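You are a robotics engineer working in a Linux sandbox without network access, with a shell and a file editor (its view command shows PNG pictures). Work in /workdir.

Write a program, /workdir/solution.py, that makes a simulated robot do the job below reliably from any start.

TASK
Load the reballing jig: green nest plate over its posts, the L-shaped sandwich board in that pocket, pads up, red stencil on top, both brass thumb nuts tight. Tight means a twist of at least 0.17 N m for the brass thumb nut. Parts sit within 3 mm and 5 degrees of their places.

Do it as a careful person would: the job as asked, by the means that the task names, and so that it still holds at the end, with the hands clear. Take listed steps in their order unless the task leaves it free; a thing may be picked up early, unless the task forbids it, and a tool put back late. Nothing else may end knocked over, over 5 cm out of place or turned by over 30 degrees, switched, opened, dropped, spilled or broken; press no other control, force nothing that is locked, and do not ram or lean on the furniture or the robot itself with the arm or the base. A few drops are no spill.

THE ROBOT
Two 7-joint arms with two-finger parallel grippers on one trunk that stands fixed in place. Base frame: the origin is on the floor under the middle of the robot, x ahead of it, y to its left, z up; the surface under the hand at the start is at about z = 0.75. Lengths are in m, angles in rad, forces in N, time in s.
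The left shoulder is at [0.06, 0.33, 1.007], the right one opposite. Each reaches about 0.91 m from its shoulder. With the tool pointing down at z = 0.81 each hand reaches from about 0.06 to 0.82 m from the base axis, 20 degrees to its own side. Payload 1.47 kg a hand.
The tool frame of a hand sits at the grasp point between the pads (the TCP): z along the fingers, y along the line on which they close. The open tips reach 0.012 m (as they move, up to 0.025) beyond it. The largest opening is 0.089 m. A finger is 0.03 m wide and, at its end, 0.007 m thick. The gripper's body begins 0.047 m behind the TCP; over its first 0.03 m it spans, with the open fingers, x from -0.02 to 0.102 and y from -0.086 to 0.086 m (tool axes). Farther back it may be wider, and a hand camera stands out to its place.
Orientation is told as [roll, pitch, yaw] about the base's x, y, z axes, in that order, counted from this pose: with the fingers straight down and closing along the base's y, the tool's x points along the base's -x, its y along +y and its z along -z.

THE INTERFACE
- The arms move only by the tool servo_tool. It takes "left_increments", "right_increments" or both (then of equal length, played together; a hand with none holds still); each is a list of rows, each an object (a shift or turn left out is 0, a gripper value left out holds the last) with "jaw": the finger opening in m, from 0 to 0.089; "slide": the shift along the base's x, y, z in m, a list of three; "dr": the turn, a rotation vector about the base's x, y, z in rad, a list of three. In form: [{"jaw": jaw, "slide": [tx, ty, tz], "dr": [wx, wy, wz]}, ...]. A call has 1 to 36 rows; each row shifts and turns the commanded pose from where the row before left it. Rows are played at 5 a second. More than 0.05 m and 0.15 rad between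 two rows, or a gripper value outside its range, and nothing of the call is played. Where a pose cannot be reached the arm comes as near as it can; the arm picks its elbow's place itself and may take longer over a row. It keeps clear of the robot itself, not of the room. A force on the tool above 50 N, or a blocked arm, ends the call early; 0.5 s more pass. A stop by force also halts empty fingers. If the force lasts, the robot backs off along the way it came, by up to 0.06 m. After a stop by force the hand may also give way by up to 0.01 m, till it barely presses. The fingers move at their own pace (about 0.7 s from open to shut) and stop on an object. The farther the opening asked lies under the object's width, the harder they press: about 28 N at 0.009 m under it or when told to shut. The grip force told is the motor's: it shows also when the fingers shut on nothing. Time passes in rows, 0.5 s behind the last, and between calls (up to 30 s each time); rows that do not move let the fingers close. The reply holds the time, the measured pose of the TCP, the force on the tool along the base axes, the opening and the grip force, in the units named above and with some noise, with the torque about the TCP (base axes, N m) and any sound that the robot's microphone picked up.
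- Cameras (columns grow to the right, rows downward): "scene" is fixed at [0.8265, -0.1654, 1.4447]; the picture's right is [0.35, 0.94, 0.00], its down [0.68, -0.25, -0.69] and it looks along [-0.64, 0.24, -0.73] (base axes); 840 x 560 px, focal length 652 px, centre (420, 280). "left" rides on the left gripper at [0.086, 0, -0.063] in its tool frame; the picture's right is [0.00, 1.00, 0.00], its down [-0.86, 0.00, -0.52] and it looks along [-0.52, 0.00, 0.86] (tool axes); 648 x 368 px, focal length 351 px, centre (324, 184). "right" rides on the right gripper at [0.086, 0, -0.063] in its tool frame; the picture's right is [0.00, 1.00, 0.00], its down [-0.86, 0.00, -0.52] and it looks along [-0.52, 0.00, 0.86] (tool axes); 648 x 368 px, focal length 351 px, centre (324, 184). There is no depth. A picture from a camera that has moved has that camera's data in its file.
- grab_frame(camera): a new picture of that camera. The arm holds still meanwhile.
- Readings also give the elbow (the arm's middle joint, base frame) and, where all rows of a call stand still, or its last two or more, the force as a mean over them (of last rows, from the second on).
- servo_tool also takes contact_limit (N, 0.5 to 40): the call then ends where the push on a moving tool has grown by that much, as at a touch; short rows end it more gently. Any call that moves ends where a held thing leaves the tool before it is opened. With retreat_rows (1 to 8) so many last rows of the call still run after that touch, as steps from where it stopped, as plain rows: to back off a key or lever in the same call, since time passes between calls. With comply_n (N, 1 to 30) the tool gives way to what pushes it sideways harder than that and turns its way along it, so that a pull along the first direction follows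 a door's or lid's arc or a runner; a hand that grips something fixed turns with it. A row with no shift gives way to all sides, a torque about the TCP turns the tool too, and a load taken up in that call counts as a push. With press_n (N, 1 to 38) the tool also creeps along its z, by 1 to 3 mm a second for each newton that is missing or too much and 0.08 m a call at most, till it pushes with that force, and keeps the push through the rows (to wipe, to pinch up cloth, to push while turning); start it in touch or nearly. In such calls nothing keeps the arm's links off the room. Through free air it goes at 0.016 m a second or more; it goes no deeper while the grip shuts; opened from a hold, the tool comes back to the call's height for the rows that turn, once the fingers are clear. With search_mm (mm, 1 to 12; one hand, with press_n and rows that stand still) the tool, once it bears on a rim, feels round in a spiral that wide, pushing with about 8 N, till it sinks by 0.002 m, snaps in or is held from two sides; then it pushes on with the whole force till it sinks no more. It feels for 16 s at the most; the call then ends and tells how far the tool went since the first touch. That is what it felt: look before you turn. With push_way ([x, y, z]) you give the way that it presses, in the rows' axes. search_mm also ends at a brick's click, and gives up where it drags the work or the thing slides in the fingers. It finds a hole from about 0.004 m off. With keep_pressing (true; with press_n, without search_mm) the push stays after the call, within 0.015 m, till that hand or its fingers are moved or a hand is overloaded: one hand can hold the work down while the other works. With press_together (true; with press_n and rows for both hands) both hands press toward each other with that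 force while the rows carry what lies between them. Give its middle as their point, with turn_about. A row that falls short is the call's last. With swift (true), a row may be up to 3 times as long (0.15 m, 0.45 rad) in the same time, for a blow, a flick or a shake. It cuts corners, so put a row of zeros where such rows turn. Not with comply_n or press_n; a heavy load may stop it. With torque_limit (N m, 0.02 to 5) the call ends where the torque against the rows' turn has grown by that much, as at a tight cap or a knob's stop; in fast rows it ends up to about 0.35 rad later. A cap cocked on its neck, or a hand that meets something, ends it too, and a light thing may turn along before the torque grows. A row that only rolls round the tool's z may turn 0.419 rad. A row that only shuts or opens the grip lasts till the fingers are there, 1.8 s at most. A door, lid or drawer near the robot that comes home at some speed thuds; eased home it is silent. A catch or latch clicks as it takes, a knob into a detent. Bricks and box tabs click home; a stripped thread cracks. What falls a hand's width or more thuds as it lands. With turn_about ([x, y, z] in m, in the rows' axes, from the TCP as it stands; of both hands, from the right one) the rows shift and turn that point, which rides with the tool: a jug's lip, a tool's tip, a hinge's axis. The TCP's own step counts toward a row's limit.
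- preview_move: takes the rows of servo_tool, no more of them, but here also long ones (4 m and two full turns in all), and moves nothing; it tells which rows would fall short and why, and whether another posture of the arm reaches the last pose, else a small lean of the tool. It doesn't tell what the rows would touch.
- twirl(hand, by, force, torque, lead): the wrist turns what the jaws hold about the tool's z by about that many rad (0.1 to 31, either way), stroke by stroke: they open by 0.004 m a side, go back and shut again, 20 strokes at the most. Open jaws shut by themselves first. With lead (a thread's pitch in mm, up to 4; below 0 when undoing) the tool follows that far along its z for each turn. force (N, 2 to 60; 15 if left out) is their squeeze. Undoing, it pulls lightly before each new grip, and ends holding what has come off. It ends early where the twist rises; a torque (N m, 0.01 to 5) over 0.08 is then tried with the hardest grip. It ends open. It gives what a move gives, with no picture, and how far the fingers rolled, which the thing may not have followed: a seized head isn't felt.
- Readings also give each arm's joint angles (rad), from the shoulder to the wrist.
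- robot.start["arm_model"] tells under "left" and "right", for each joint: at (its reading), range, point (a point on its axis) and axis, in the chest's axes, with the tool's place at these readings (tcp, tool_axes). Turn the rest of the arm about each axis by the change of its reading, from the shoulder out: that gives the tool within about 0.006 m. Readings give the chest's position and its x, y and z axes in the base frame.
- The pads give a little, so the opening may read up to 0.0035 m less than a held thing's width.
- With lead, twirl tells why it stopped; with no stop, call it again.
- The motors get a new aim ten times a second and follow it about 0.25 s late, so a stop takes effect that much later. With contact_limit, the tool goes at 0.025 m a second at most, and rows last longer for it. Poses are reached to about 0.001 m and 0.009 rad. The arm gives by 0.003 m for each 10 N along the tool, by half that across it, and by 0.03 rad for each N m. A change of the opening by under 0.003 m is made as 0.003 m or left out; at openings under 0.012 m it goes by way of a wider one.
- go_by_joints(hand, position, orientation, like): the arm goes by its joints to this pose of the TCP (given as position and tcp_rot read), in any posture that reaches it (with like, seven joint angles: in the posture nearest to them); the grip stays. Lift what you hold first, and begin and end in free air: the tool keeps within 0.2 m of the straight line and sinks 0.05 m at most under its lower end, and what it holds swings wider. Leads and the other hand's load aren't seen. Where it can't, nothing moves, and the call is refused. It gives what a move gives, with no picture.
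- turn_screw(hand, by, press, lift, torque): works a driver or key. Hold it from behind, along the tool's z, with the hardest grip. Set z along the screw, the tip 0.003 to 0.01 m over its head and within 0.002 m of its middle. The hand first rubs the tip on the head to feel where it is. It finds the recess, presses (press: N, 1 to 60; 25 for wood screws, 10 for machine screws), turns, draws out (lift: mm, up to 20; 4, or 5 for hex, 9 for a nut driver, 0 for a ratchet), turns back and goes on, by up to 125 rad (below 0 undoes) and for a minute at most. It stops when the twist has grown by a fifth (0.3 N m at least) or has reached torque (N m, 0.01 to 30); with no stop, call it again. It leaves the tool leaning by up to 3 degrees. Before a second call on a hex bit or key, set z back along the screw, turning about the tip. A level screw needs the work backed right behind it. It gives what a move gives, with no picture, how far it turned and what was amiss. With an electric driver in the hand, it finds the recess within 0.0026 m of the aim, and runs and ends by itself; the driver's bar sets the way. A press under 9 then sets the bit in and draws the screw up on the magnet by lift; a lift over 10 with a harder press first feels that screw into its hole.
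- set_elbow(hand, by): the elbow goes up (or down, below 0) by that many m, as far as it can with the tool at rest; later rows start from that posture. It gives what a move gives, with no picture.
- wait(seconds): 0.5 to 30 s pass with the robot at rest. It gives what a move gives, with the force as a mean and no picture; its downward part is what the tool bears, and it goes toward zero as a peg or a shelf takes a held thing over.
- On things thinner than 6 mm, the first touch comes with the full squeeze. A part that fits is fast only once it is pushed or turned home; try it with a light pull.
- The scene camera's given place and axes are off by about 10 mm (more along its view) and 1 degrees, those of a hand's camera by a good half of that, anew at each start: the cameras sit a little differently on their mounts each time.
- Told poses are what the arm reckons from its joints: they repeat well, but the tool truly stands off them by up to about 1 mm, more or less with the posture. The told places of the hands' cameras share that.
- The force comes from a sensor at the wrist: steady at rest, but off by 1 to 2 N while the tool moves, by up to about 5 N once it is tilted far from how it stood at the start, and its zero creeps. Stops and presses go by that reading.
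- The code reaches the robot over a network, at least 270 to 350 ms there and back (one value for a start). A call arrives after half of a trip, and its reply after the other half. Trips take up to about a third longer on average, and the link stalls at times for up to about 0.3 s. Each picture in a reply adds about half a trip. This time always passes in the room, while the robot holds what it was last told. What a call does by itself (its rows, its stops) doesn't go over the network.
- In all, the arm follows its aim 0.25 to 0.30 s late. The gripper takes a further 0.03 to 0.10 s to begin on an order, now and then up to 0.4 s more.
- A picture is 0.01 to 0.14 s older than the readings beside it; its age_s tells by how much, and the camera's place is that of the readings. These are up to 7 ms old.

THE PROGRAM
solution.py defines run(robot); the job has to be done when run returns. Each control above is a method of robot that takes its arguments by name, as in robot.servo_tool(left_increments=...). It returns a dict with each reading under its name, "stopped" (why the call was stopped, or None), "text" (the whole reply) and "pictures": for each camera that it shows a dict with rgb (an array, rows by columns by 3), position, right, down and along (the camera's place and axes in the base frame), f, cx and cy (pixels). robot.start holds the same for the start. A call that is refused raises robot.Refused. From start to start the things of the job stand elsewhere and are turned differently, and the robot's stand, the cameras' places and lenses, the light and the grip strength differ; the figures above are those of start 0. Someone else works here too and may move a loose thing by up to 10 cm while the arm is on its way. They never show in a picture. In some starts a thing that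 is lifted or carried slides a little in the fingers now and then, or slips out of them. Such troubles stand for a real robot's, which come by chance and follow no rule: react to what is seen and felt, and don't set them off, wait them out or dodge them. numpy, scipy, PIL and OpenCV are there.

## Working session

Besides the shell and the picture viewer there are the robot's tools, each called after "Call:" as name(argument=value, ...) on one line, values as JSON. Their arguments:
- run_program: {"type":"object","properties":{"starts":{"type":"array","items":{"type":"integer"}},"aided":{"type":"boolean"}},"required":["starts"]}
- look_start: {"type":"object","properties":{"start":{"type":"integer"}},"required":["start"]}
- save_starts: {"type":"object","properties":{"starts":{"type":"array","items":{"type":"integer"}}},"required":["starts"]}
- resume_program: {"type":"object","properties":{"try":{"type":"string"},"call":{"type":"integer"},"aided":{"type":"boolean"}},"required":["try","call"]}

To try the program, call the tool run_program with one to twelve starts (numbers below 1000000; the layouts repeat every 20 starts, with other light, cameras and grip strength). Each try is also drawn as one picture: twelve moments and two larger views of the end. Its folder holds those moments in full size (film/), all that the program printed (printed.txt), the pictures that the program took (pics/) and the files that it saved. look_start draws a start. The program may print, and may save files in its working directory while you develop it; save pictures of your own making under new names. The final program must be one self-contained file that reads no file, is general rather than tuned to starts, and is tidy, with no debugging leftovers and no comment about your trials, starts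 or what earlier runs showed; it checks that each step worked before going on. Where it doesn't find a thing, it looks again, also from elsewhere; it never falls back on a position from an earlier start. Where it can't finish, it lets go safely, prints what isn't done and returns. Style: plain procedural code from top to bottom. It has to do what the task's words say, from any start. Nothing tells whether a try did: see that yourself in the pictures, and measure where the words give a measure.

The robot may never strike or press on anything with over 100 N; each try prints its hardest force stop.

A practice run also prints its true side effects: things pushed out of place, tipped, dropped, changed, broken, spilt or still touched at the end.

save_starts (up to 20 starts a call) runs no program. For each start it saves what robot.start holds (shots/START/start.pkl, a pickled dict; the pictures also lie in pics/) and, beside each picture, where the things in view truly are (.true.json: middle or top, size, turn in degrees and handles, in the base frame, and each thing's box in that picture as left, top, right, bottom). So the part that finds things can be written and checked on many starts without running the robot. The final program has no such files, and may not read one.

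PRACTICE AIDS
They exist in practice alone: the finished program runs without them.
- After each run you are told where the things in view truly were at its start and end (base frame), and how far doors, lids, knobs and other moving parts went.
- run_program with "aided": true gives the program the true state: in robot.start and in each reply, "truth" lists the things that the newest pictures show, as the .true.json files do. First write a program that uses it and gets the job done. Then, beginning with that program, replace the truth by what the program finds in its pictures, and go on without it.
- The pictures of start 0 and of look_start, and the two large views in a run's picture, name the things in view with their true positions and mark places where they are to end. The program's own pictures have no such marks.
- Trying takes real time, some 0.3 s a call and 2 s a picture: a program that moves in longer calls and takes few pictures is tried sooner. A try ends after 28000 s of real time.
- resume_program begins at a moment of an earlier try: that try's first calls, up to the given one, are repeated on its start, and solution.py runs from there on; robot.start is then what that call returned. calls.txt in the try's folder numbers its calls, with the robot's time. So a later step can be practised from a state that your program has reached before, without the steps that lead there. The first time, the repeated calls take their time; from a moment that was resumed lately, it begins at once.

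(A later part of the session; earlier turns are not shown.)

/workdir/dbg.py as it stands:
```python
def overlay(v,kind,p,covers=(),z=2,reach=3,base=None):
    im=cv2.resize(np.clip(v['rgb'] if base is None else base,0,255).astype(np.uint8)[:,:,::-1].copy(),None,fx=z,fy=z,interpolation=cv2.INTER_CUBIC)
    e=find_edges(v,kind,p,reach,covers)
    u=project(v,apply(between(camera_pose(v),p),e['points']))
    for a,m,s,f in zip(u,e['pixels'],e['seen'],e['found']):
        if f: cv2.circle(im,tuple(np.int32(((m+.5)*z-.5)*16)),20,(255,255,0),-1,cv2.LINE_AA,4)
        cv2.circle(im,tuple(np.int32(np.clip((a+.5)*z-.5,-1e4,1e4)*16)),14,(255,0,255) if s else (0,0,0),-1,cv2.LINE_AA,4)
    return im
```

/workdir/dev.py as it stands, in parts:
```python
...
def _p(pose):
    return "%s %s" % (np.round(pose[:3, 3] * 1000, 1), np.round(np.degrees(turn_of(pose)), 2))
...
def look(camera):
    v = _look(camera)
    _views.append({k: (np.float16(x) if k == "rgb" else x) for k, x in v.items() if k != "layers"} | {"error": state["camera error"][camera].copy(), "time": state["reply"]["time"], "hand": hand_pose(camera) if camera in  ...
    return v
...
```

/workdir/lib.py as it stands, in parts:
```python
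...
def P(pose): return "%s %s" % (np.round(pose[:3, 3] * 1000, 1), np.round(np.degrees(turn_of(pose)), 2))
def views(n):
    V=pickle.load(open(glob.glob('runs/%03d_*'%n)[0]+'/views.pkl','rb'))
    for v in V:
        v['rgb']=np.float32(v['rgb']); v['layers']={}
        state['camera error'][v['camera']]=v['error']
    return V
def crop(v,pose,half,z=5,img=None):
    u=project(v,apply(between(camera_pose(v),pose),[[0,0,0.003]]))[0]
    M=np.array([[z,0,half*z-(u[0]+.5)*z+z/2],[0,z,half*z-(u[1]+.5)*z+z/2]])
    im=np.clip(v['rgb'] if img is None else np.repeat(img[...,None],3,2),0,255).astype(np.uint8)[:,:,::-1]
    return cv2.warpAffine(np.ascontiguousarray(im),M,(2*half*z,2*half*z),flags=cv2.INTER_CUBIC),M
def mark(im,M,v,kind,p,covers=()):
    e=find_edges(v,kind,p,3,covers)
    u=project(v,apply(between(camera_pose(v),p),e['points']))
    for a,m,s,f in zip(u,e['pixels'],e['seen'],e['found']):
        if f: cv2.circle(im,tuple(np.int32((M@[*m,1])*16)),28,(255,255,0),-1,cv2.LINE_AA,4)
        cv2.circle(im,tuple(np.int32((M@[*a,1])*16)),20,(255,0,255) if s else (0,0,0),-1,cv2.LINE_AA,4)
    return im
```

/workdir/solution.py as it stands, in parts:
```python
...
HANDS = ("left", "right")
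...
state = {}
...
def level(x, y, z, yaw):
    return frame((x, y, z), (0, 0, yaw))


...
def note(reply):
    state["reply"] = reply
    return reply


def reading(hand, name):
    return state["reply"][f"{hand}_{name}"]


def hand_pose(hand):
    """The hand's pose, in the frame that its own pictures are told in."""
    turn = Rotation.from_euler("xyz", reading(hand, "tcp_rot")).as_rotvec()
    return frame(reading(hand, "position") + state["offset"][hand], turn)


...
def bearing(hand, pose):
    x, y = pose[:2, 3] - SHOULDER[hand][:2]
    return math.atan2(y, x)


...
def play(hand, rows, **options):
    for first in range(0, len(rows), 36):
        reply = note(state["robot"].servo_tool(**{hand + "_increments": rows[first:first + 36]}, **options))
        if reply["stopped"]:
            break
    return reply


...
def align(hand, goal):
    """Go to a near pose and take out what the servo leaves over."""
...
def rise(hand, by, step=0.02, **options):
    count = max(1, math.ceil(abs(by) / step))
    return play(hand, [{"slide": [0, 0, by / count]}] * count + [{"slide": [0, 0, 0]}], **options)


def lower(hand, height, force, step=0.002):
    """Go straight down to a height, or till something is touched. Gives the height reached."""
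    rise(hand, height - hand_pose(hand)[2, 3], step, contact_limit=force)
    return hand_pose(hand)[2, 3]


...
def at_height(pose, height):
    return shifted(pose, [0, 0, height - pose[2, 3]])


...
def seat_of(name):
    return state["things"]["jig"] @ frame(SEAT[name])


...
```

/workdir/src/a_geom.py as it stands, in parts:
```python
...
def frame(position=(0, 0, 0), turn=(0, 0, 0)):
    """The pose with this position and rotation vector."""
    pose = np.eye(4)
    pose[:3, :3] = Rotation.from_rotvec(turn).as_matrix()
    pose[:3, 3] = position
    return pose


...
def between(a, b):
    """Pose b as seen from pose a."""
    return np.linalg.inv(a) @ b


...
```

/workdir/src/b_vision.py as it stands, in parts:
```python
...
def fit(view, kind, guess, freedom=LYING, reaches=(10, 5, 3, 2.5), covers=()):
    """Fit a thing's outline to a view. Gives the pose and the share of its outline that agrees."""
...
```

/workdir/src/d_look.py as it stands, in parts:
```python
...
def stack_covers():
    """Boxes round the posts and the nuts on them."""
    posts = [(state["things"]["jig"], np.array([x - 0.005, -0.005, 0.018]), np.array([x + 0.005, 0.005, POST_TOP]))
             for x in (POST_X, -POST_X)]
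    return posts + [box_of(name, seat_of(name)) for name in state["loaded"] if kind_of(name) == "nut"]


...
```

```bash
cd /workdir; grep -v -E '^(left|right)_(elbow|joint|tcp|contact)|^chest' runs/009_start0/printed.txt | cut -c1-250; tail -42 runs/009_start0/calls.txt
```

```text
The left camera fits its views to 0.60 px.
[46] #1 measure jig left [415.4  19.2 750. ] [-0.   -0.   89.96] share 0.98 
[48] #2 measure jig left [415.4  19.1 750. ] [-0.   -0.   89.84] share 0.96 
vote 0.89
[53] #3 measure nest left [325.9  88.1 750. ] [-0.    0.   84.53] share 0.85 
[56] #4 measure nest left [326.  88. 750.] [ 0.   -0.   84.48] share 0.96 
[66] touch 0.0012 [0.2, 0.3, 0.5]
[68] risen 0.0031 0.0035
[70] gripped 0.0547 26.1 [0.1, 0.2, 0.0]
[70] #5 measure nest left [325.8  88.  750. ] [ 0.   -0.   84.54] share 0.91 
[70] held [ 0.0004  0.0001 -0.0239]
[74] #6 in hand nest left [415.7  37.1 816.1] [ 0.41 -0.23 90.06] share 0.92 | [  0.2   0.1 -23.4] [-0.   -0.29  0.05]
[74] #7 stack jig left [415.2  18.7 750. ] [-0.   -0.   89.84] share 0.96 | [-0.4  0.2 -0. ] [ 0. -0.  0.]
[79] #8 in hand nest left [415.2  18.1 800.9] [ 0.13  0.32 90.11] share 0.93 | [  0.2   0.2 -23.5] [-0.   -0.17  0.04]
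[79] #9 stack jig left [415.2  18.9 750. ] [-0.   -0.   90.06] share 1.00 | [ 0.2  0.  -0. ] [ 0.   -0.    0.22]
[85] lowered nest 0.0005 [0.3, 0.2, 0.8] [0.04, 0.07, 0.01] stopped in row 26 (left hand): the force on the tool changed by as much as was asked; the commanded pose now lies on the row's line, as far along as the tool got
[90] #10 seated nest left [415.7  19.  768. ] [-0.14 -0.36 89.98] share 1.00 | [ 0.1 -0.5  0. ] [-0.32 -0.14 -0.08]
The nest is in its place.
The right camera fits its views to 0.45 px.
[132] #11 measure board right [ 457.2 -173.5  750. ] [ -0.     0.   135.02] share 0.71 
[136] #12 measure board right [ 457.3 -174.1  750. ] [ -0.     0.   135.05] share 1.00 
[146] touch 0.0001 [-0.2, -0.2, 0.5]
[147] risen 0.001 0.0017
[150] gripped 0.0299 25.6 [-0.1, 0.1, 0.0]
[150] #13 measure board right [ 457.4 -174.1  750. ] [ -0.     0.   134.95] share 1.00 
[150] held [ 0.0092  0.0001 -0.0258]
[155] #14 in hand board right [415.7   0.5 814.7] [ 0.02  0.49 90.24] share 0.87 | [  9.1   0.  -25.7] [   0.83   -0.51 -179.74]
[155] #15 stack nest right [415.9  20.3 768. ] [-0.   -0.   90.14] share 0.97 | [ 1.4 -0.7  0. ] [-0.   -0.    0.08]
[162] #16 in hand board right [416.5  20.6 779. ] [ 0.2  -0.08 90.24] share 0.87 | [  9.    0.1 -25.8] [   0.79   -0.39 -179.74]
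[162] #17 stack nest right [415.7  20.  768. ] [-0.   -0.   90.21] share 0.79 | [-0.2  0.2  0. ] [-0.   -0.    0.07]
[164] #18 in hand board right [415.2  19.8 778.9] [ 0.19 -0.08 90.21] share 0.87 | [  9.1   0.1 -25.8] [   0.81   -0.38 -179.78]
[164] #19 stack nest right [415.4  19.9 768. ] [-0.  -0.  90.1] share 0.78 | [-0.1  0.2  0. ] [-0.   -0.   -0.11]
[167] lowered board 0.0015 [0.0, -0.3, -0.4] [0.05, -0.01, 0.0] stopped in row 7 (right hand): the force on the tool changed by as much as was asked; the commanded pose now lies on the row's line, as far along as the tool got
[173] #20 seated board right [415.8  19.4 773.9] [-0.1  -0.09 90.22] share 0.97 | [-0.5 -0.3 -0.1] [-0.12  0.01  0.12]
The board is in its place.
[185] #21 measure stencil left [296.7 -84.3 750. ] [0.   0.   2.46] share 0.79 
[189] #22 measure stencil left [296.7 -84.5 750. ] [-0.    0.    2.48] share 0.69 
[196] touch 0.0015 [0.3, 0.0, 0.7]
[197] risen 0.0029 0.0035
[199] gripped 0.0558 24.6 [0.4, 0.1, 0.0]
[199] #23 measure stencil left [297.  -84.9 750. ] [-0.    0.    2.67] share 0.69 
[199] held [ 0.0005  0.     -0.0236]
[205] #24 in hand stencil left [415.7   3.1 816.5] [-0.54  0.45 90.12] share 0.83 | [  0.2   0.  -22.9] [ -1.17   0.36 179.91]
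[205] #25 stack nest left [415.8  19.3 768. ] [-0.   -0.   89.73] share 1.00 | [-0.6 -0.4  0. ] [ 0.   -0.   -0.37]
[210] #26 in hand stencil left [415.9  19.3 800.1] [ 0.34 -0.34 89.72] share 0.83 | [  0.2  -0.  -22.8] [ -1.22   0.36 179.9 ]
[210] #27 stack nest left [415.9  19.4 768. ] [-0.   -0.   89.83] share 0.93 | [ 0.1 -0.1  0. ] [ 0.  -0.   0.1]
[215] lowered stencil 0.0012 [0.2, 0.0, -0.3] [-0.04, 0.02, 0.02] stopped in row 18 (left hand): the force on the tool changed by as much as was asked; the commanded pose now lies on the row's line, as far along as the tool got
[220] #28 seated stencil left [415.7  19.5 779.7] [-0.06  0.24 89.92] share 0.80 | [0.1 0.2 1.1] [0.11 0.19 0.09]
The stencil is in its place.
[230] #29 measure nut 1 left [425.3 124.  750. ] [ 0.  -0.  37.5] share 0.89 
[240] #30 measure nut 1 left [425.2 124.  750. ] [  0.    -0.   127.32] share 0.98 
[254] touch 0.0014 [0.5, 0.0, 0.4]
[256] risen 0.004 0.0046
[258] gripped 0.0241 23.1 [0.2, 0.0, 0.1]
[258] #31 measure nut 1 left [425.1 124.2 750. ] [  0.     0.   127.32] share 0.79 
[258] held [ 0.0004  0.     -0.0299]
[265] #32 in hand nut 1 left [439.5  40.1 809.7] [ -0.36   0.12 142.78] share 0.87 | [  1.2  -0.1 -30.4] [0. 0. 0.]
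[265] #33 stack stencil left [415.5  18.3 778.6] [-0.   -0.   89.87] share 0.98 | [-1.2  0.4  0. ] [0.   0.   0.04]
[272] #34 in hand nut 1 left [415.2  56.3 800.2] [ -0.    -0.   142.61] share 0.85 | [  1.    0.1 -30.5] [-0.  0.  0.]
[272] #35 stack stencil left [415.6  18.  778.6] [-0.   -0.   89.94] share 0.70 | [-0.3 -0.1  0. ] [0.   0.   0.07]
[275] #36 in hand nut 1 left [415.6  57.4 799.8] [ -0.     0.   142.61] share 0.86 | [  1.3   0.1 -30.6] [0. 0. 0.]
[275] #37 stack stencil left [415.9  18.1 778.6] [-0.   -0.   89.92] share 0.73 | [ 0.1 -0.3  0. ] [ 0.    0.   -0.03]
[278] lowered nut 1 0.0091 [0.1, 0.2, -0.4] [-0.01, 0.06, 0.01] stopped in row 8 (left hand): the force on the tool changed by as much as was asked; the commanded pose now lies on the row's line, as far along as the tool got
[339] twirl 0.007 None time: 339.1
left_position: [0.414, 0.0593, 0.8229]
left_mean force: [0.27, 0.02, 0.0]
left_moment: [-0.02, 0.11, 0.02]
left_grip_width: 0.0357
left_grasp_force: 0.1
right_position: [0.3299, -0.42, 1.0802]
right_mean force: [0.57, -0.01, -0.44]
right_moment: [0.01, 0.08, 0.01]
right_grip_width: 0.0887
right_grasp_force: 0.0
fingers rolled: 19.007
strokes: 7
[409] twirl 0.0044 None time: 409.0
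left_position: [0.4136, 0.0596, 0.8202]
left_mean force: [0.32, 0.11, -0.03]
left_moment: [-0.04, 0.1, 0.01]
left_grip_width: 0.0357
left_grasp_force: 0.0
right_position: [0.3299, -0.42, 1.0802]
right_mean force: [0.47, 0.07, -0.24]
right_moment: [0.0, 0.05, 0.0]
right_grip_width: 0.0887
right_grasp_force: 0.1
fingers rolled: 19.007
strokes: 7
[441] twirl 0.0028 the twist at the wrist rose to the torque asked for time: 441.3
left_position: [0.4132, 0.0602, 0.819]
left_mean force: [0.57, 0.02, 0.05]
left_moment: [-0.02, 0.08, 0.01]
left_grip_width: 0.0357
left_grasp_force: 0.0
right_position: [0.3299, -0.42, 1.0803]
right_mean force: [0.59, 0.32, -0.27]
right_moment: [-0.03, 0.11, -0.01]
right_grip_width: 0.0887
right_grasp_force: 0.1
fingers rolled: 3.176
strokes: 4
stopped: the twist at the wrist rose to the torque asked for
[456] #38 measure nut 2 right [256.8  41.7 750. ] [  0.     0.   147.85] share 1.00 
[460] #39 measure nut 2 right [256.9  41.7 750. ] [ -0.     0.   132.85] share 0.95 
[467] touch -0.0001 [0.6, 0.6, 0.1]
[468] risen 0.0043 0.0046
[470] gripped 0.0235 24.0 [0.4, 0.3, -0.3]
[470] #40 measure nut 2 right [256.2  41.7 750. ] [ -0.     0.   132.85] share 0.80 
[470] held [ 0.001   0.0004 -0.0283]
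[477] #41 in hand nut 2 right [438.6  -0.7 811.7] [   0.    -0.  -139.4] share 0.81 | [  1.4   0.3 -28.5] [ 0. -0.  0.]
[477] #42 stack stencil right [414.3  21.4 778.6] [-0.   -0.   91.06] share 0.85 | [3.3 1.6 0. ] [ 0.   -0.    1.15]
[480] #43 in hand nut 2 right [414.7 -17.4 799.7] [   0.     -0.   -138.88] share 0.88 | [  1.5   0.2 -28.6] [ 0.  0. -0.]
[480] #44 stack stencil right [414.6  21.5 778.6] [ 0.   -0.   91.04] share 0.66 | [ 0.1 -0.3  0. ] [ 0.   -0.   -0.02]
[483] lowered nut 2 0.0094 [0.4, 0.0, -0.4] [-0.03, 0.06, 0.01] stopped in row 7 (right hand): the force on the tool changed by as much as was asked; the commanded pose now lies on the row's line, as far along as the tool got
[503] twirl 0.0115 the grip shut on nothing time: 503.4
left_position: [0.3301, 0.4203, 1.0798]
left_mean force: [0.39, 0.06, 0.0]
left_moment: [-0.02, 0.07, 0.01]
left_grip_width: 0.0394
left_grasp_force: 0.0
right_position: [0.4147, -0.0155, 0.8265]
right_mean force: [0.39, 0.34, -0.18]
right_moment: [-0.04, 0.07, 0.0]
right_grip_width: 0.0
right_grasp_force: 23.1
fingers rolled: 3.491
strokes: 2
stopped: the grip shut on nothing
camera left [ 1.5 -1.  -0.3] [-0.18 -0.13  0.11] [ 0.     -0.0019  0.001 ]
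camera right [-5.9 -2.8 -0.4] [-0.25  0.52 -0.15] [ 0.0011 -0.0005 -0.    ]
154 277.7 s servo_tool
155 339.1 s twirl
156 339.4 s grab_frame
157 409.0 s twirl
158 409.3 s grab_frame
159 441.3 s twirl
160 441.6 s grab_frame
161 442.8 s servo_tool
162 443.9 s servo_tool
163 445.4 s servo_tool
164 445.7 s grab_frame
165 447.3 s servo_tool
166 450.8 s servo_tool
167 452.1 s go_by_joints
168 456.1 s servo_tool
169 456.4 s grab_frame
170 458.1 s servo_tool
171 459.6 s servo_tool
172 459.9 s grab_frame
173 461.6 s servo_tool
174 462.9 s servo_tool
175 466.8 s servo_tool
176 468.1 s servo_tool
177 469.4 s servo_tool
178 470.4 s servo_tool
179 470.8 s grab_frame
180 473.1 s servo_tool
181 476.9 s servo_tool
182 477.2 s grab_frame
183 478.8 s servo_tool
184 480.2 s servo_tool
185 480.6 s grab_frame
186 483.0 s servo_tool
187 503.4 s twirl
188 503.7 s grab_frame
189 505.4 s servo_tool
190 506.4 s servo_tool
191 507.9 s servo_tool
192 508.2 s grab_frame
193 509.8 s servo_tool
194 513.5 s servo_tool
195 515.1 s go_by_joints
```

View /workdir/runs/009_start0/film.png

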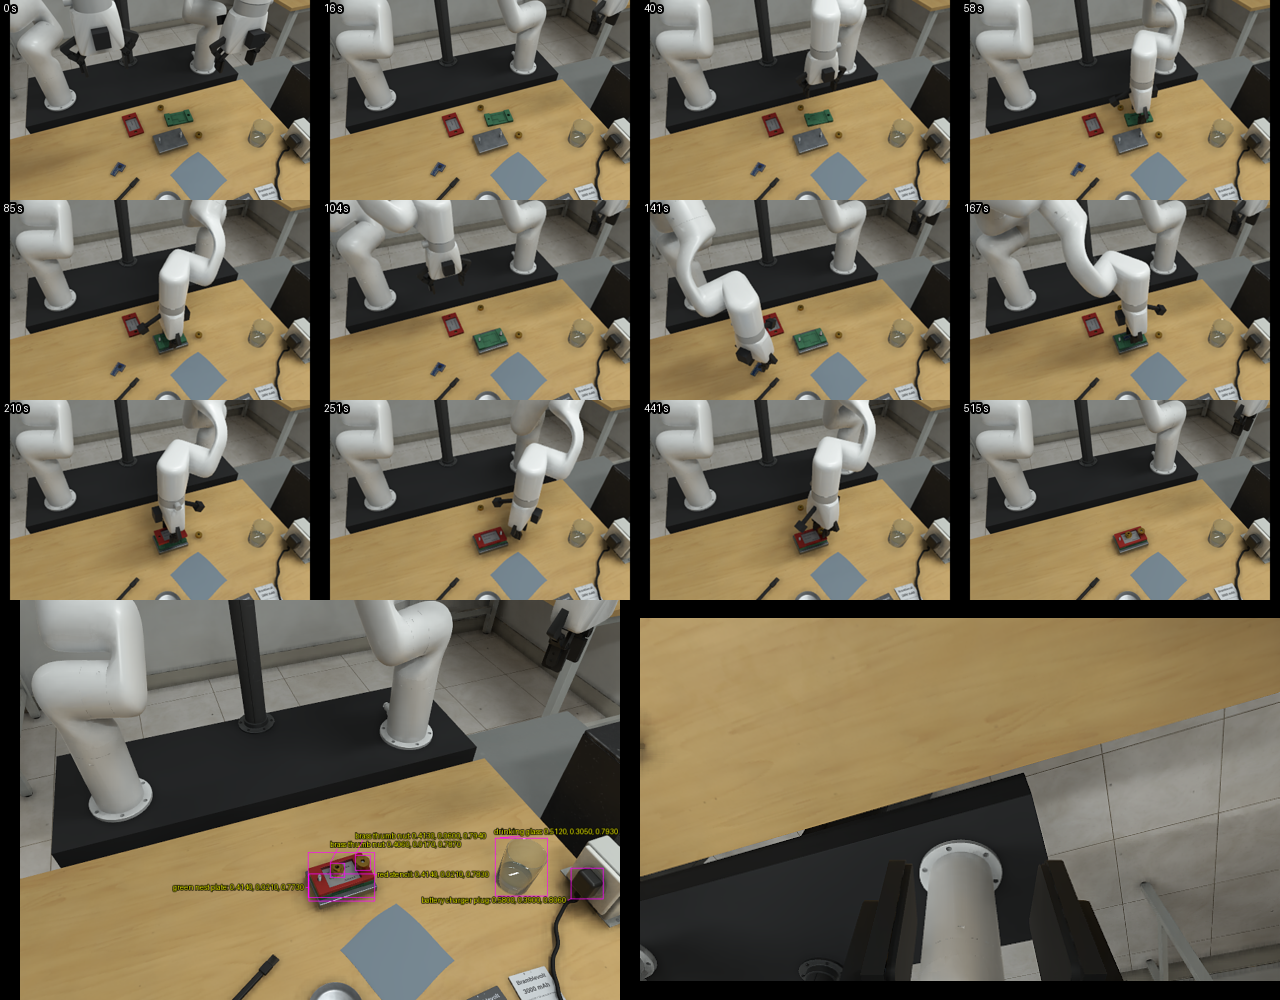

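```bash
cd /workdir; cat > t8.py <<'E'
exec(open('lib.py').read())
V=views(9)
for i,v in enumerate(V): print(i,v['camera'],v['time'],P(v['hand']) if v['hand'] is not None else '') if i>30 else 0
ims=[]
for v in V[-14:-2]:
    p=v['hand']@frame((0,0,-.02))
    a,M=crop(v,p,80,z=3);cv2.putText(a,str(v['time']),(5,20),0,.6,(255,255,255),2);ims.append(a)
cv2.imwrite('v/a.png',np.vstack([np.hstack(ims[i:i+4]) for i in (0,4,8)]))
E
python t8.py
```

```text
31 left 205.2 [415.5   3.2 839.4] [  0.32  -0.13 -89.78]
32 left 209.8 [415.9  19.  822.9] [  1.13   0.76 -90.18]
33 left 220.1 [415.6  19.1 829.6] [  0.95   0.49 -90.01]
34 left 229.5 [415.6 117.4 900.2] [-0.05  0.11 52.6 ]
35 left 239.6 [424.8 124.9 804.3] [ -0.16  -0.05 -52.71]
36 left 258.1 [424.7 123.8 779.9] [ 0.2  -0.24 37.41]
37 left 264.8 [440.3  39.4 840.2] [ -0.36   0.12 142.78]
38 left 271.7 [416.1  55.7 830.7] [  0.     0.   142.61]
39 left 274.8 [416.7  56.7 830.4] [  0.     0.   142.61]
40 left 339.1 [414.1  58.1 824.2] [  0.87  -0.05 -46.18]
41 left 409.0 [413.8  58.5 821.1] [  0.95  -0.63 -55.57]
42 left 441.3 [413.6  58.7 819.9] [ -0.72  -0.82 112.18]
43 left 445.4 [413.2  58.6 860.3] [ -0.72  -0.82 112.18]
44 right 456.1 [272.5  38.6 900.5] [  0.26   0.08 144.5 ]
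45 right 459.6 [256.8  42.4 804.4] [ -0.06  -0.13 132.7 ]
46 right 470.4 [256.9  41.  778.3] [ -0.07  -0.12 117.91]
47 right 476.9 [439.5   0.4 840.2] [  -0.    -0.  -139.4]
48 right 480.2 [415.7 -16.3 828.3] [  -0.     -0.   -138.88]
49 right 503.4 [415.7 -15.9 826.5] [  -0.2     0.21 -158.77]
50 right 507.9 [415.6 -16.4 866.8] [  -0.2     0.21 -158.77]
```

View /workdir/v/a.png

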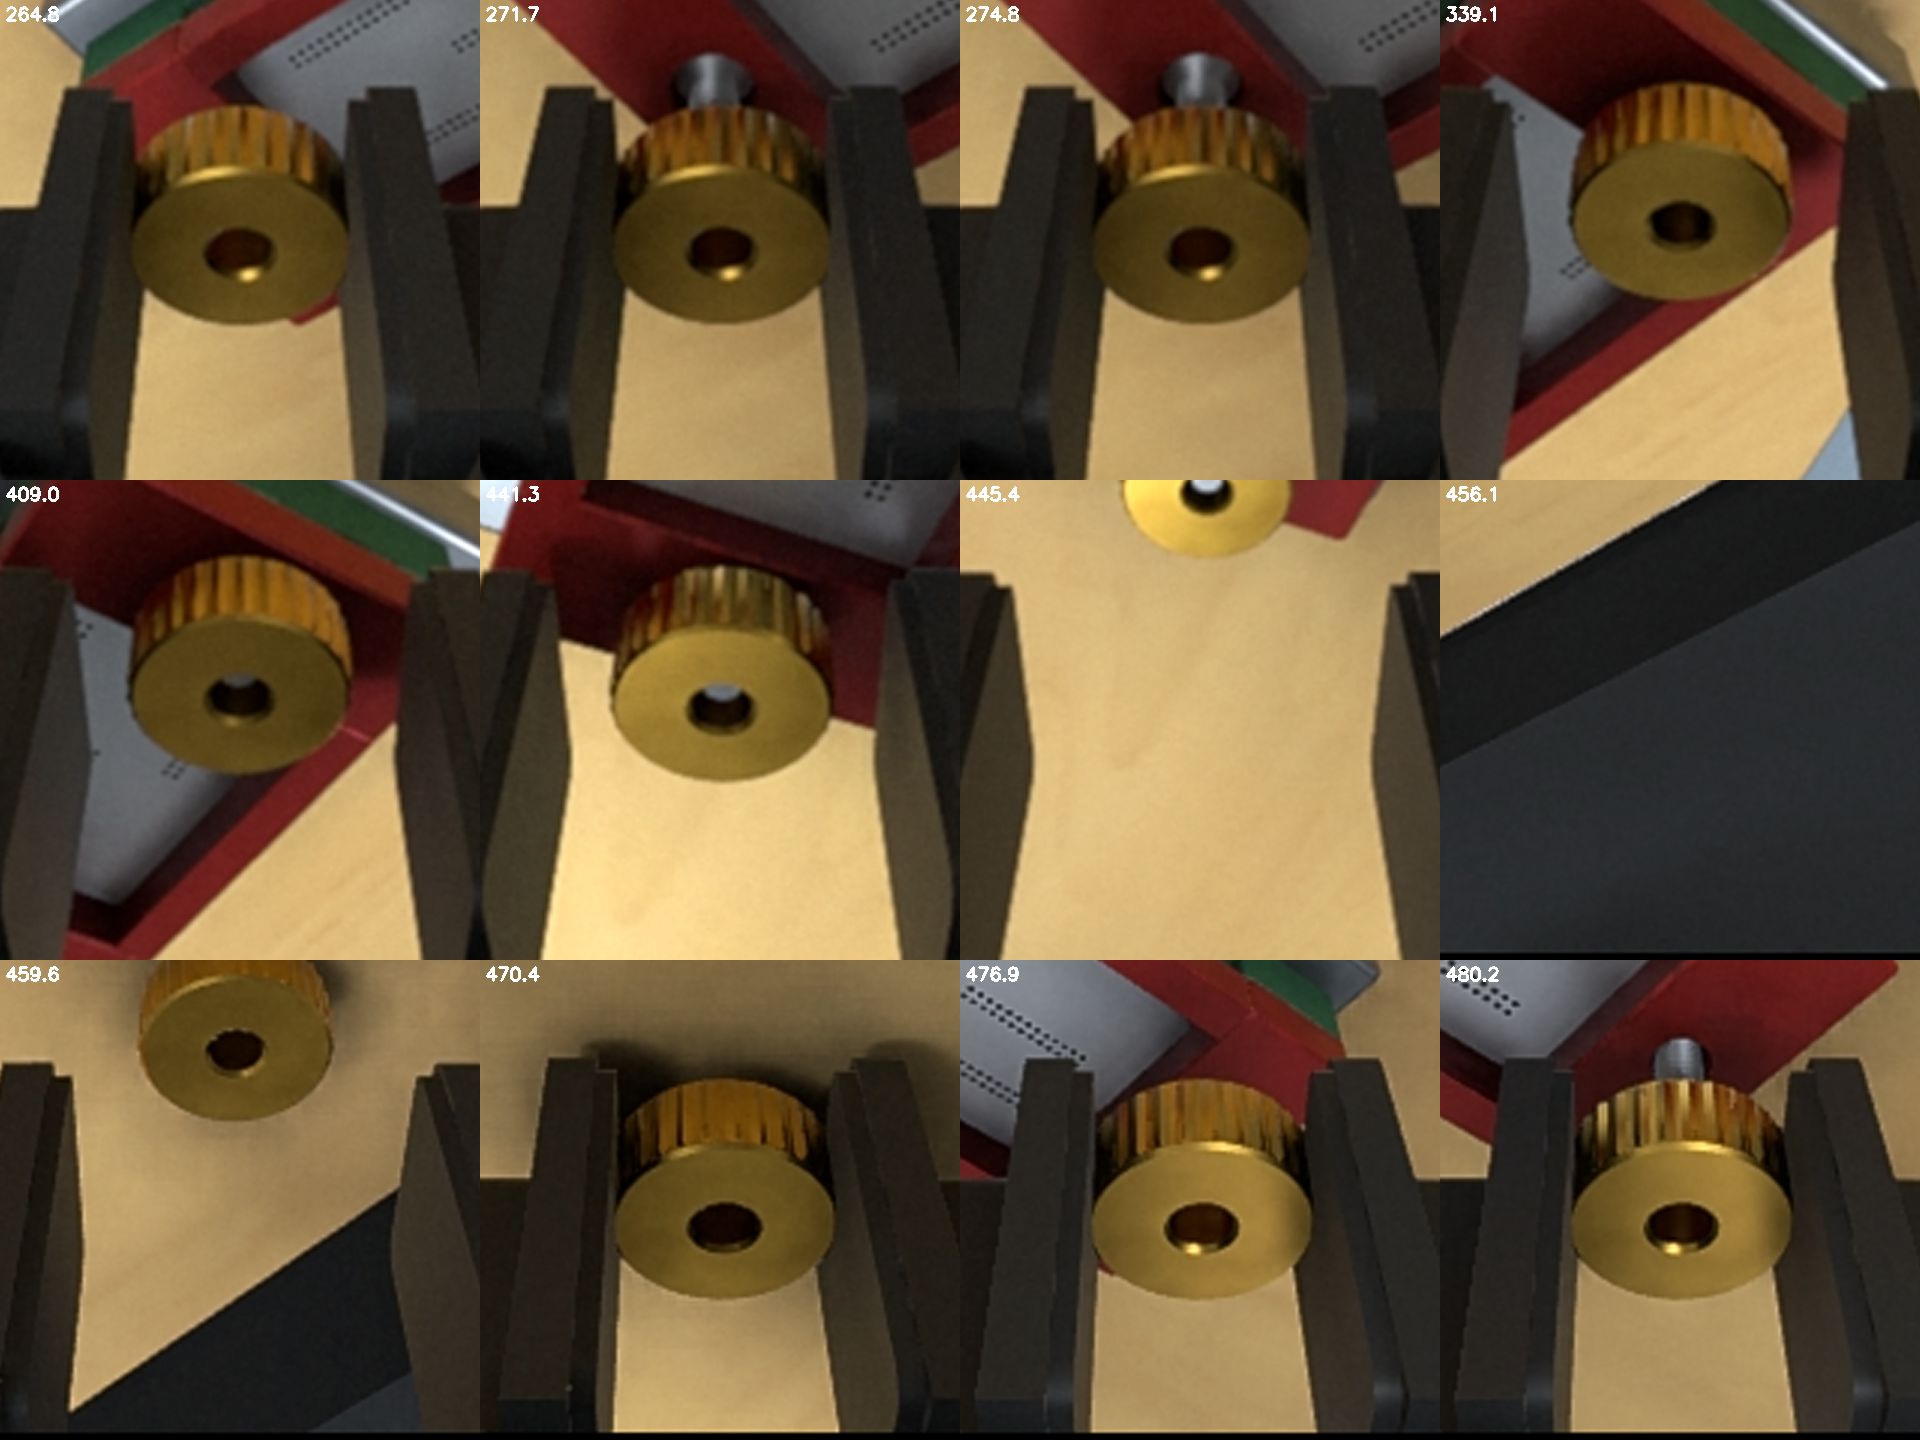

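```bash
cd /workdir; cat > x1.py <<'E'

def setup(robot):
    state.update({"robot": robot, "reply": robot.start, "things": {}, "loaded": ["jig","nest","board","stencil","nut 1"], "refuted": [], "failed grips": [],
                  "parked": {"left"}, "calibrated": set(HANDS), "offset": {"left": np.array([0,-0.0019,0.001]), "right": np.array([0.0011,-0.0005,0])},
                  "camera error": {"scene": np.eye(4), "left": frame(np.array([1.5,-1,-.3])/1e3, np.radians([-.18,-.13,.11])), "right": frame(np.array([-5.9,-2.8,-.4])/1e3, np.radians([-.25,.52,-.15]))}})
    state["things"]["jig"]=level(.4146,.0215,.75,np.radians(91.04))
def show(tag,h="right"):
    r=state["reply"]
    print(tag,_p(level(0,0,0,0)@hand_pose(h)),"F",reading(h,"contact_force"),r.get(h+"_mean force"),"M",reading(h,"moment"),"q7",reading(h,"joint angles")[6],reading(h,"grip_width"),(r["stopped"] or "")[:70])
def run(robot):
    setup(robot); h="right"
    note(robot.wait(seconds=0.5)); show("start")
    rise(h,0.004); show("up")
    held=np.array([0.001,0.0002,-0.0283])
    post=seat_of("nut 2")
    yaw=bearing(h,post)+math.pi+2.7
    z=hand_pose(h)[2,3]
    align(h,at_height(level(*post[:3,3],yaw)@frame(-held),z)); show("turned back")
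    look(h)
    lower(h,z-0.008,4.0,0.001); show("touch")
    for k in range(7):
        about=(hand_pose(h)[:3,:3]@held).tolist()
        play(h,[{"dr":[0,0,-0.13]}]*6,press_n=4,turn_about=about); show("turn %d"%k)
        if k%2==1 or k==6:
            z=hand_pose(h)[2,3]
            rise(h,0.002,0.0005,contact_limit=5); show("  pull")
            lower(h,z-0.002,4.0,0.001); show("  back")
    look(h)
E
cat src/*.py dbg.py dev.py x1.py > solution.py
```

```text
(no output)
```

Call:
resume_program(try="009_start0", call=186, aided=true)

```text
start 0: the program ran to its end; ended at 525 s after 22 calls; force stops 0; side effects: rb nut0 is still touched; picture: runs/010_start0/film.png
truly, at the start (base frame, m): green nest plate middle [0.326, 0.09, 0.755], turned -95.0 degrees; sandwich board middle [0.456, -0.174, 0.752], turned -45.0 degrees; red stencil middle [0.296, -0.083, 0.754], turned -177.0 degrees; brass thumb nut middle [0.257, 0.042, 0.757], turned -71.0 degrees; brass thumb nut middle [0.425, 0.125, 0.757], turned 32.0 degrees; drinking glass middle [0.512, 0.305, 0.793], turned 90.0 degrees; reballing jig middle [0.415, 0.02, 0.774], turned -90.0 degrees; battery charger plug middle [0.58, 0.39, 0.806], turned 0.0 degrees; polishing cloth middle [0.564, 0.056, 0.75], its own corners [[0.649, 0.016, 0.751], [0.603, 0.136, 0.75], [0.482, 0.096, 0.751], [0.528, -0.024, 0.75]], 100% lying open; board brush middle [0.54, -0.178, 0.753], turned 121.0 degrees; battery charger cord middle [0.655, 0.293, 0.759]; spare battery middle [0.695, 0.225, 0.752], turned 86.0 degrees; spare battery middle [0.7, 0.145, 0.752], turned 93.0 degrees; press weight middle [0.615, -0.24, 0.776], turned 66.0 degrees; steel parts dish middle [0.615, -0.065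, 0.758], turned 90.0 degrees
truly, at the end (base frame, m): green nest plate middle [0.414, 0.021, 0.773], turned -89.0 degrees; red stencil middle [0.414, 0.021, 0.783], turned -89.0 degrees; brass thumb nut middle [0.414, -0.018, 0.799], turned -126.0 degrees; brass thumb nut middle [0.413, 0.06, 0.794], turned -74.0 degrees; reballing jig middle [0.414, 0.021, 0.774], turned -89.0 degrees; polishing cloth middle [0.564, 0.056, 0.75], its own corners [[0.649, 0.016, 0.751], [0.603, 0.136, 0.75], [0.482, 0.096, 0.751], [0.528, -0.024, 0.75]], 100% lying open; board brush middle [0.54, -0.178, 0.753], turned 121.0 degrees; steel parts dish middle [0.615, -0.065, 0.758], turned 90.0 degrees; press weight middle [0.615, -0.24, 0.776], turned 66.0 degrees; spare battery middle [0.7, 0.145, 0.752], turned 93.0 degrees; drinking glass middle [0.512, 0.305, 0.793], turned 90.0 degrees; battery charger plug middle [0.58, 0.39, 0.806], turned 0.0 degrees; spare battery middle [0.695, 0.225, 0.752], turned 86.0 degrees; blunt opening shim middle [0.737, -0.23, 0.754], turned 90.0 degrees; battery charger cord middle [0.655, 0.293, 0.759]; battery charger middle [0.817, 0.147, 0.758], turned 90.0 degrees
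0.     -0.   -138.88] F [0.0, 0.1, -0.2] [0.16, 0.09, -0.18] M [-0.06, 0.05, 0.0] q7 -0.309 0.0235 
up [415.7 -16.6 828.8] [  -0.     -0.   -138.88] F [0.3, 0.5, -0.6] None M [-0.06, 0.05, 0.0] q7 -0.302 0.0235 
turned back [414.6 -17.9 829.7] [-0.01  0.06 15.99] F [0.4, 0.4, -0.7] None M [-0.06, 0.07, 0.0] q7 -2.834 0.0235 
touch [413.6 -17.9 820.8] [-0.01  0.06 15.99] F [0.0, 0.0, -0.1] None M [-0.08, 0.07, 0.0] q7 -2.847 0.0235 
turn 0 [413.7 -17.6 820.6] [ -0.08   0.14 -28.82] F [-2.1, -2.6, 3.1] None M [-0.09, 0.06, 0.02] q7 -2.128 0.0235 
turn 1 [414.  -17.4 820.4] [ -0.1    0.07 -73.4 ] F [-2.5, -2.8, 2.8] None M [-0.05, 0.03, 0.02] q7 -1.429 0.0235 
  pull [414.  -17.4 820.4] [ -0.2    0.15 -73.4 ] F [-1.8, -2.1, 0.9] None M [-0.07, 0.02, 0.01] q7 -1.429 0.0235 stopped in row 3 (right hand): the force on the tool changed by as muc
  back [414.  -17.4 820.4] [ -0.2    0.15 -73.4 ] F [-0.2, -0.1, 0.0] None M [-0.09, 0.08, -0.02] q7 -1.429 0.0235 stopped in row 4 (right hand): the force on the tool changed by as muc
turn 2 [414.5 -17.6 820.3] [  -0.02    0.31 -118.09] F [-0.4, -0.8, 2.6] None M [-0.08, 0.0, 0.03] q7 -0.752 0.0235 
turn 3 [414.8 -17.9 820.2] [  -0.25    0.55 -162.78] F [-3.1, -0.6, 3.1] None M [-0.06, 0.08, 0.03] q7 -0.086 0.0235 
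  pull [414.8 -17.9 820.2] [  -0.26    0.63 -162.72] F [-2.1, 1.2, -2.3] None M [0.05, 0.09, 0.01] q7 -0.087 0.0235 
  back [414.9 -17.9 820.2] [  -0.45    0.76 -162.72] F [-0.8, 0.6, -0.4] None M [-0.04, 0.08, 0.02] q7 -0.089 0.0235 stopped in row 4 (right hand): the force on the tool changed by as muc
turn 4 [414.5 -18.5 820.2] [  0.12  -0.84 152.69] F [-0.4, -0.6, 2.2] None M [-0.05, 0.07, 0.02] q7 0.592 0.0235 
turn 5 [414.1 -18.7 820.1] [ -0.13  -0.98 107.83] F [0.9, 2.6, 2.4] None M [0.02, 0.07, 0.0] q7 1.306 0.0235 
  pull [414.1 -18.7 820.1] [ -0.16  -0.79 107.83] F [1.0, 1.8, 0.3] None M [-0.03, 0.07, -0.02] q7 1.306 0.0235 stopped in row 5 (right hand): the force on the tool changed by as muc
  back [414.1 -18.6 820.1] [ -0.08  -0.68 107.83] F [0.7, 0.7, 0.3] None M [-0.02, 0.12, -0.03] q7 1.307 0.0235 stopped in row 4 (right hand): the force on the tool changed by as muc
turn 6 [413.8 -18.6 819.8] [-0.24 -0.64 63.02] F [-1.6, -0.8, 4.4] None M [-0.05, 0.09, 0.02] q7 2.044 0.0235 
  pull [413.8 -18.6 819.8] [-0.24 -0.64 63.08] F [0.4, 0.3, 0.3] None M [-0.03, 0.04, -0.03] q7 2.042 0.0235 
  back [413.8 -18.6 819.8] [-0.24 -0.64 63.08] F [-0.3, -0.1, 2.6] None M [-0.02, 0.07, -0.02] q7 2.042 0.0235
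```

```bash
cd /workdir; cat > t8.py <<'E'
exec(open('lib.py').read())
V=views(9)
state['things']={'jig':level(.4146,.0215,.75,np.radians(91.04))};state['loaded']=['jig','nest','board','stencil','nut 1']
ims=[]
for i in (45,46,48):
    v=V[i];p=level(.2569,.0417,.75,0) if i<47 else v['hand']@frame((.00065,0.0002,-.0283))
    p,s=fit(v,'nut',p);print(P(between(v['hand'],p)),s)
    a,M=crop(v,p@frame((0,0,.006)),54,z=6);ims.append(mark(a,M,v,'nut',p))
top=np.hstack(ims)
ims=[]
for i in (47,33):
    v=V[i];p,s=fit(v,'stencil',seat_of('stencil'),covers=stack_covers());print(P(p),s)
    a,M=crop(v,p,162,z=3);ims.append(mark(a,M,v,'stencil',p,stack_covers()))
cv2.imwrite('v/a.png',np.vstack([top,np.hstack(ims)]))
E
python t8.py
```

```text
[ -0.6   0.5 -54.4] [   0.06    0.13 -132.7 ] 0.9642857142857143
[  1.    0.4 -28.3] [   0.07    0.12 -117.91] 0.7738095238095238
[  1.1   0.2 -28.3] [-0.  0.  0.] 0.8690476190476191
[414.3  21.4 778.6] [ 0.    0.   91.06] 0.7326732673267327
[415.7  19.  778.6] [-0.    0.   90.01] 0.5906040268456376
```

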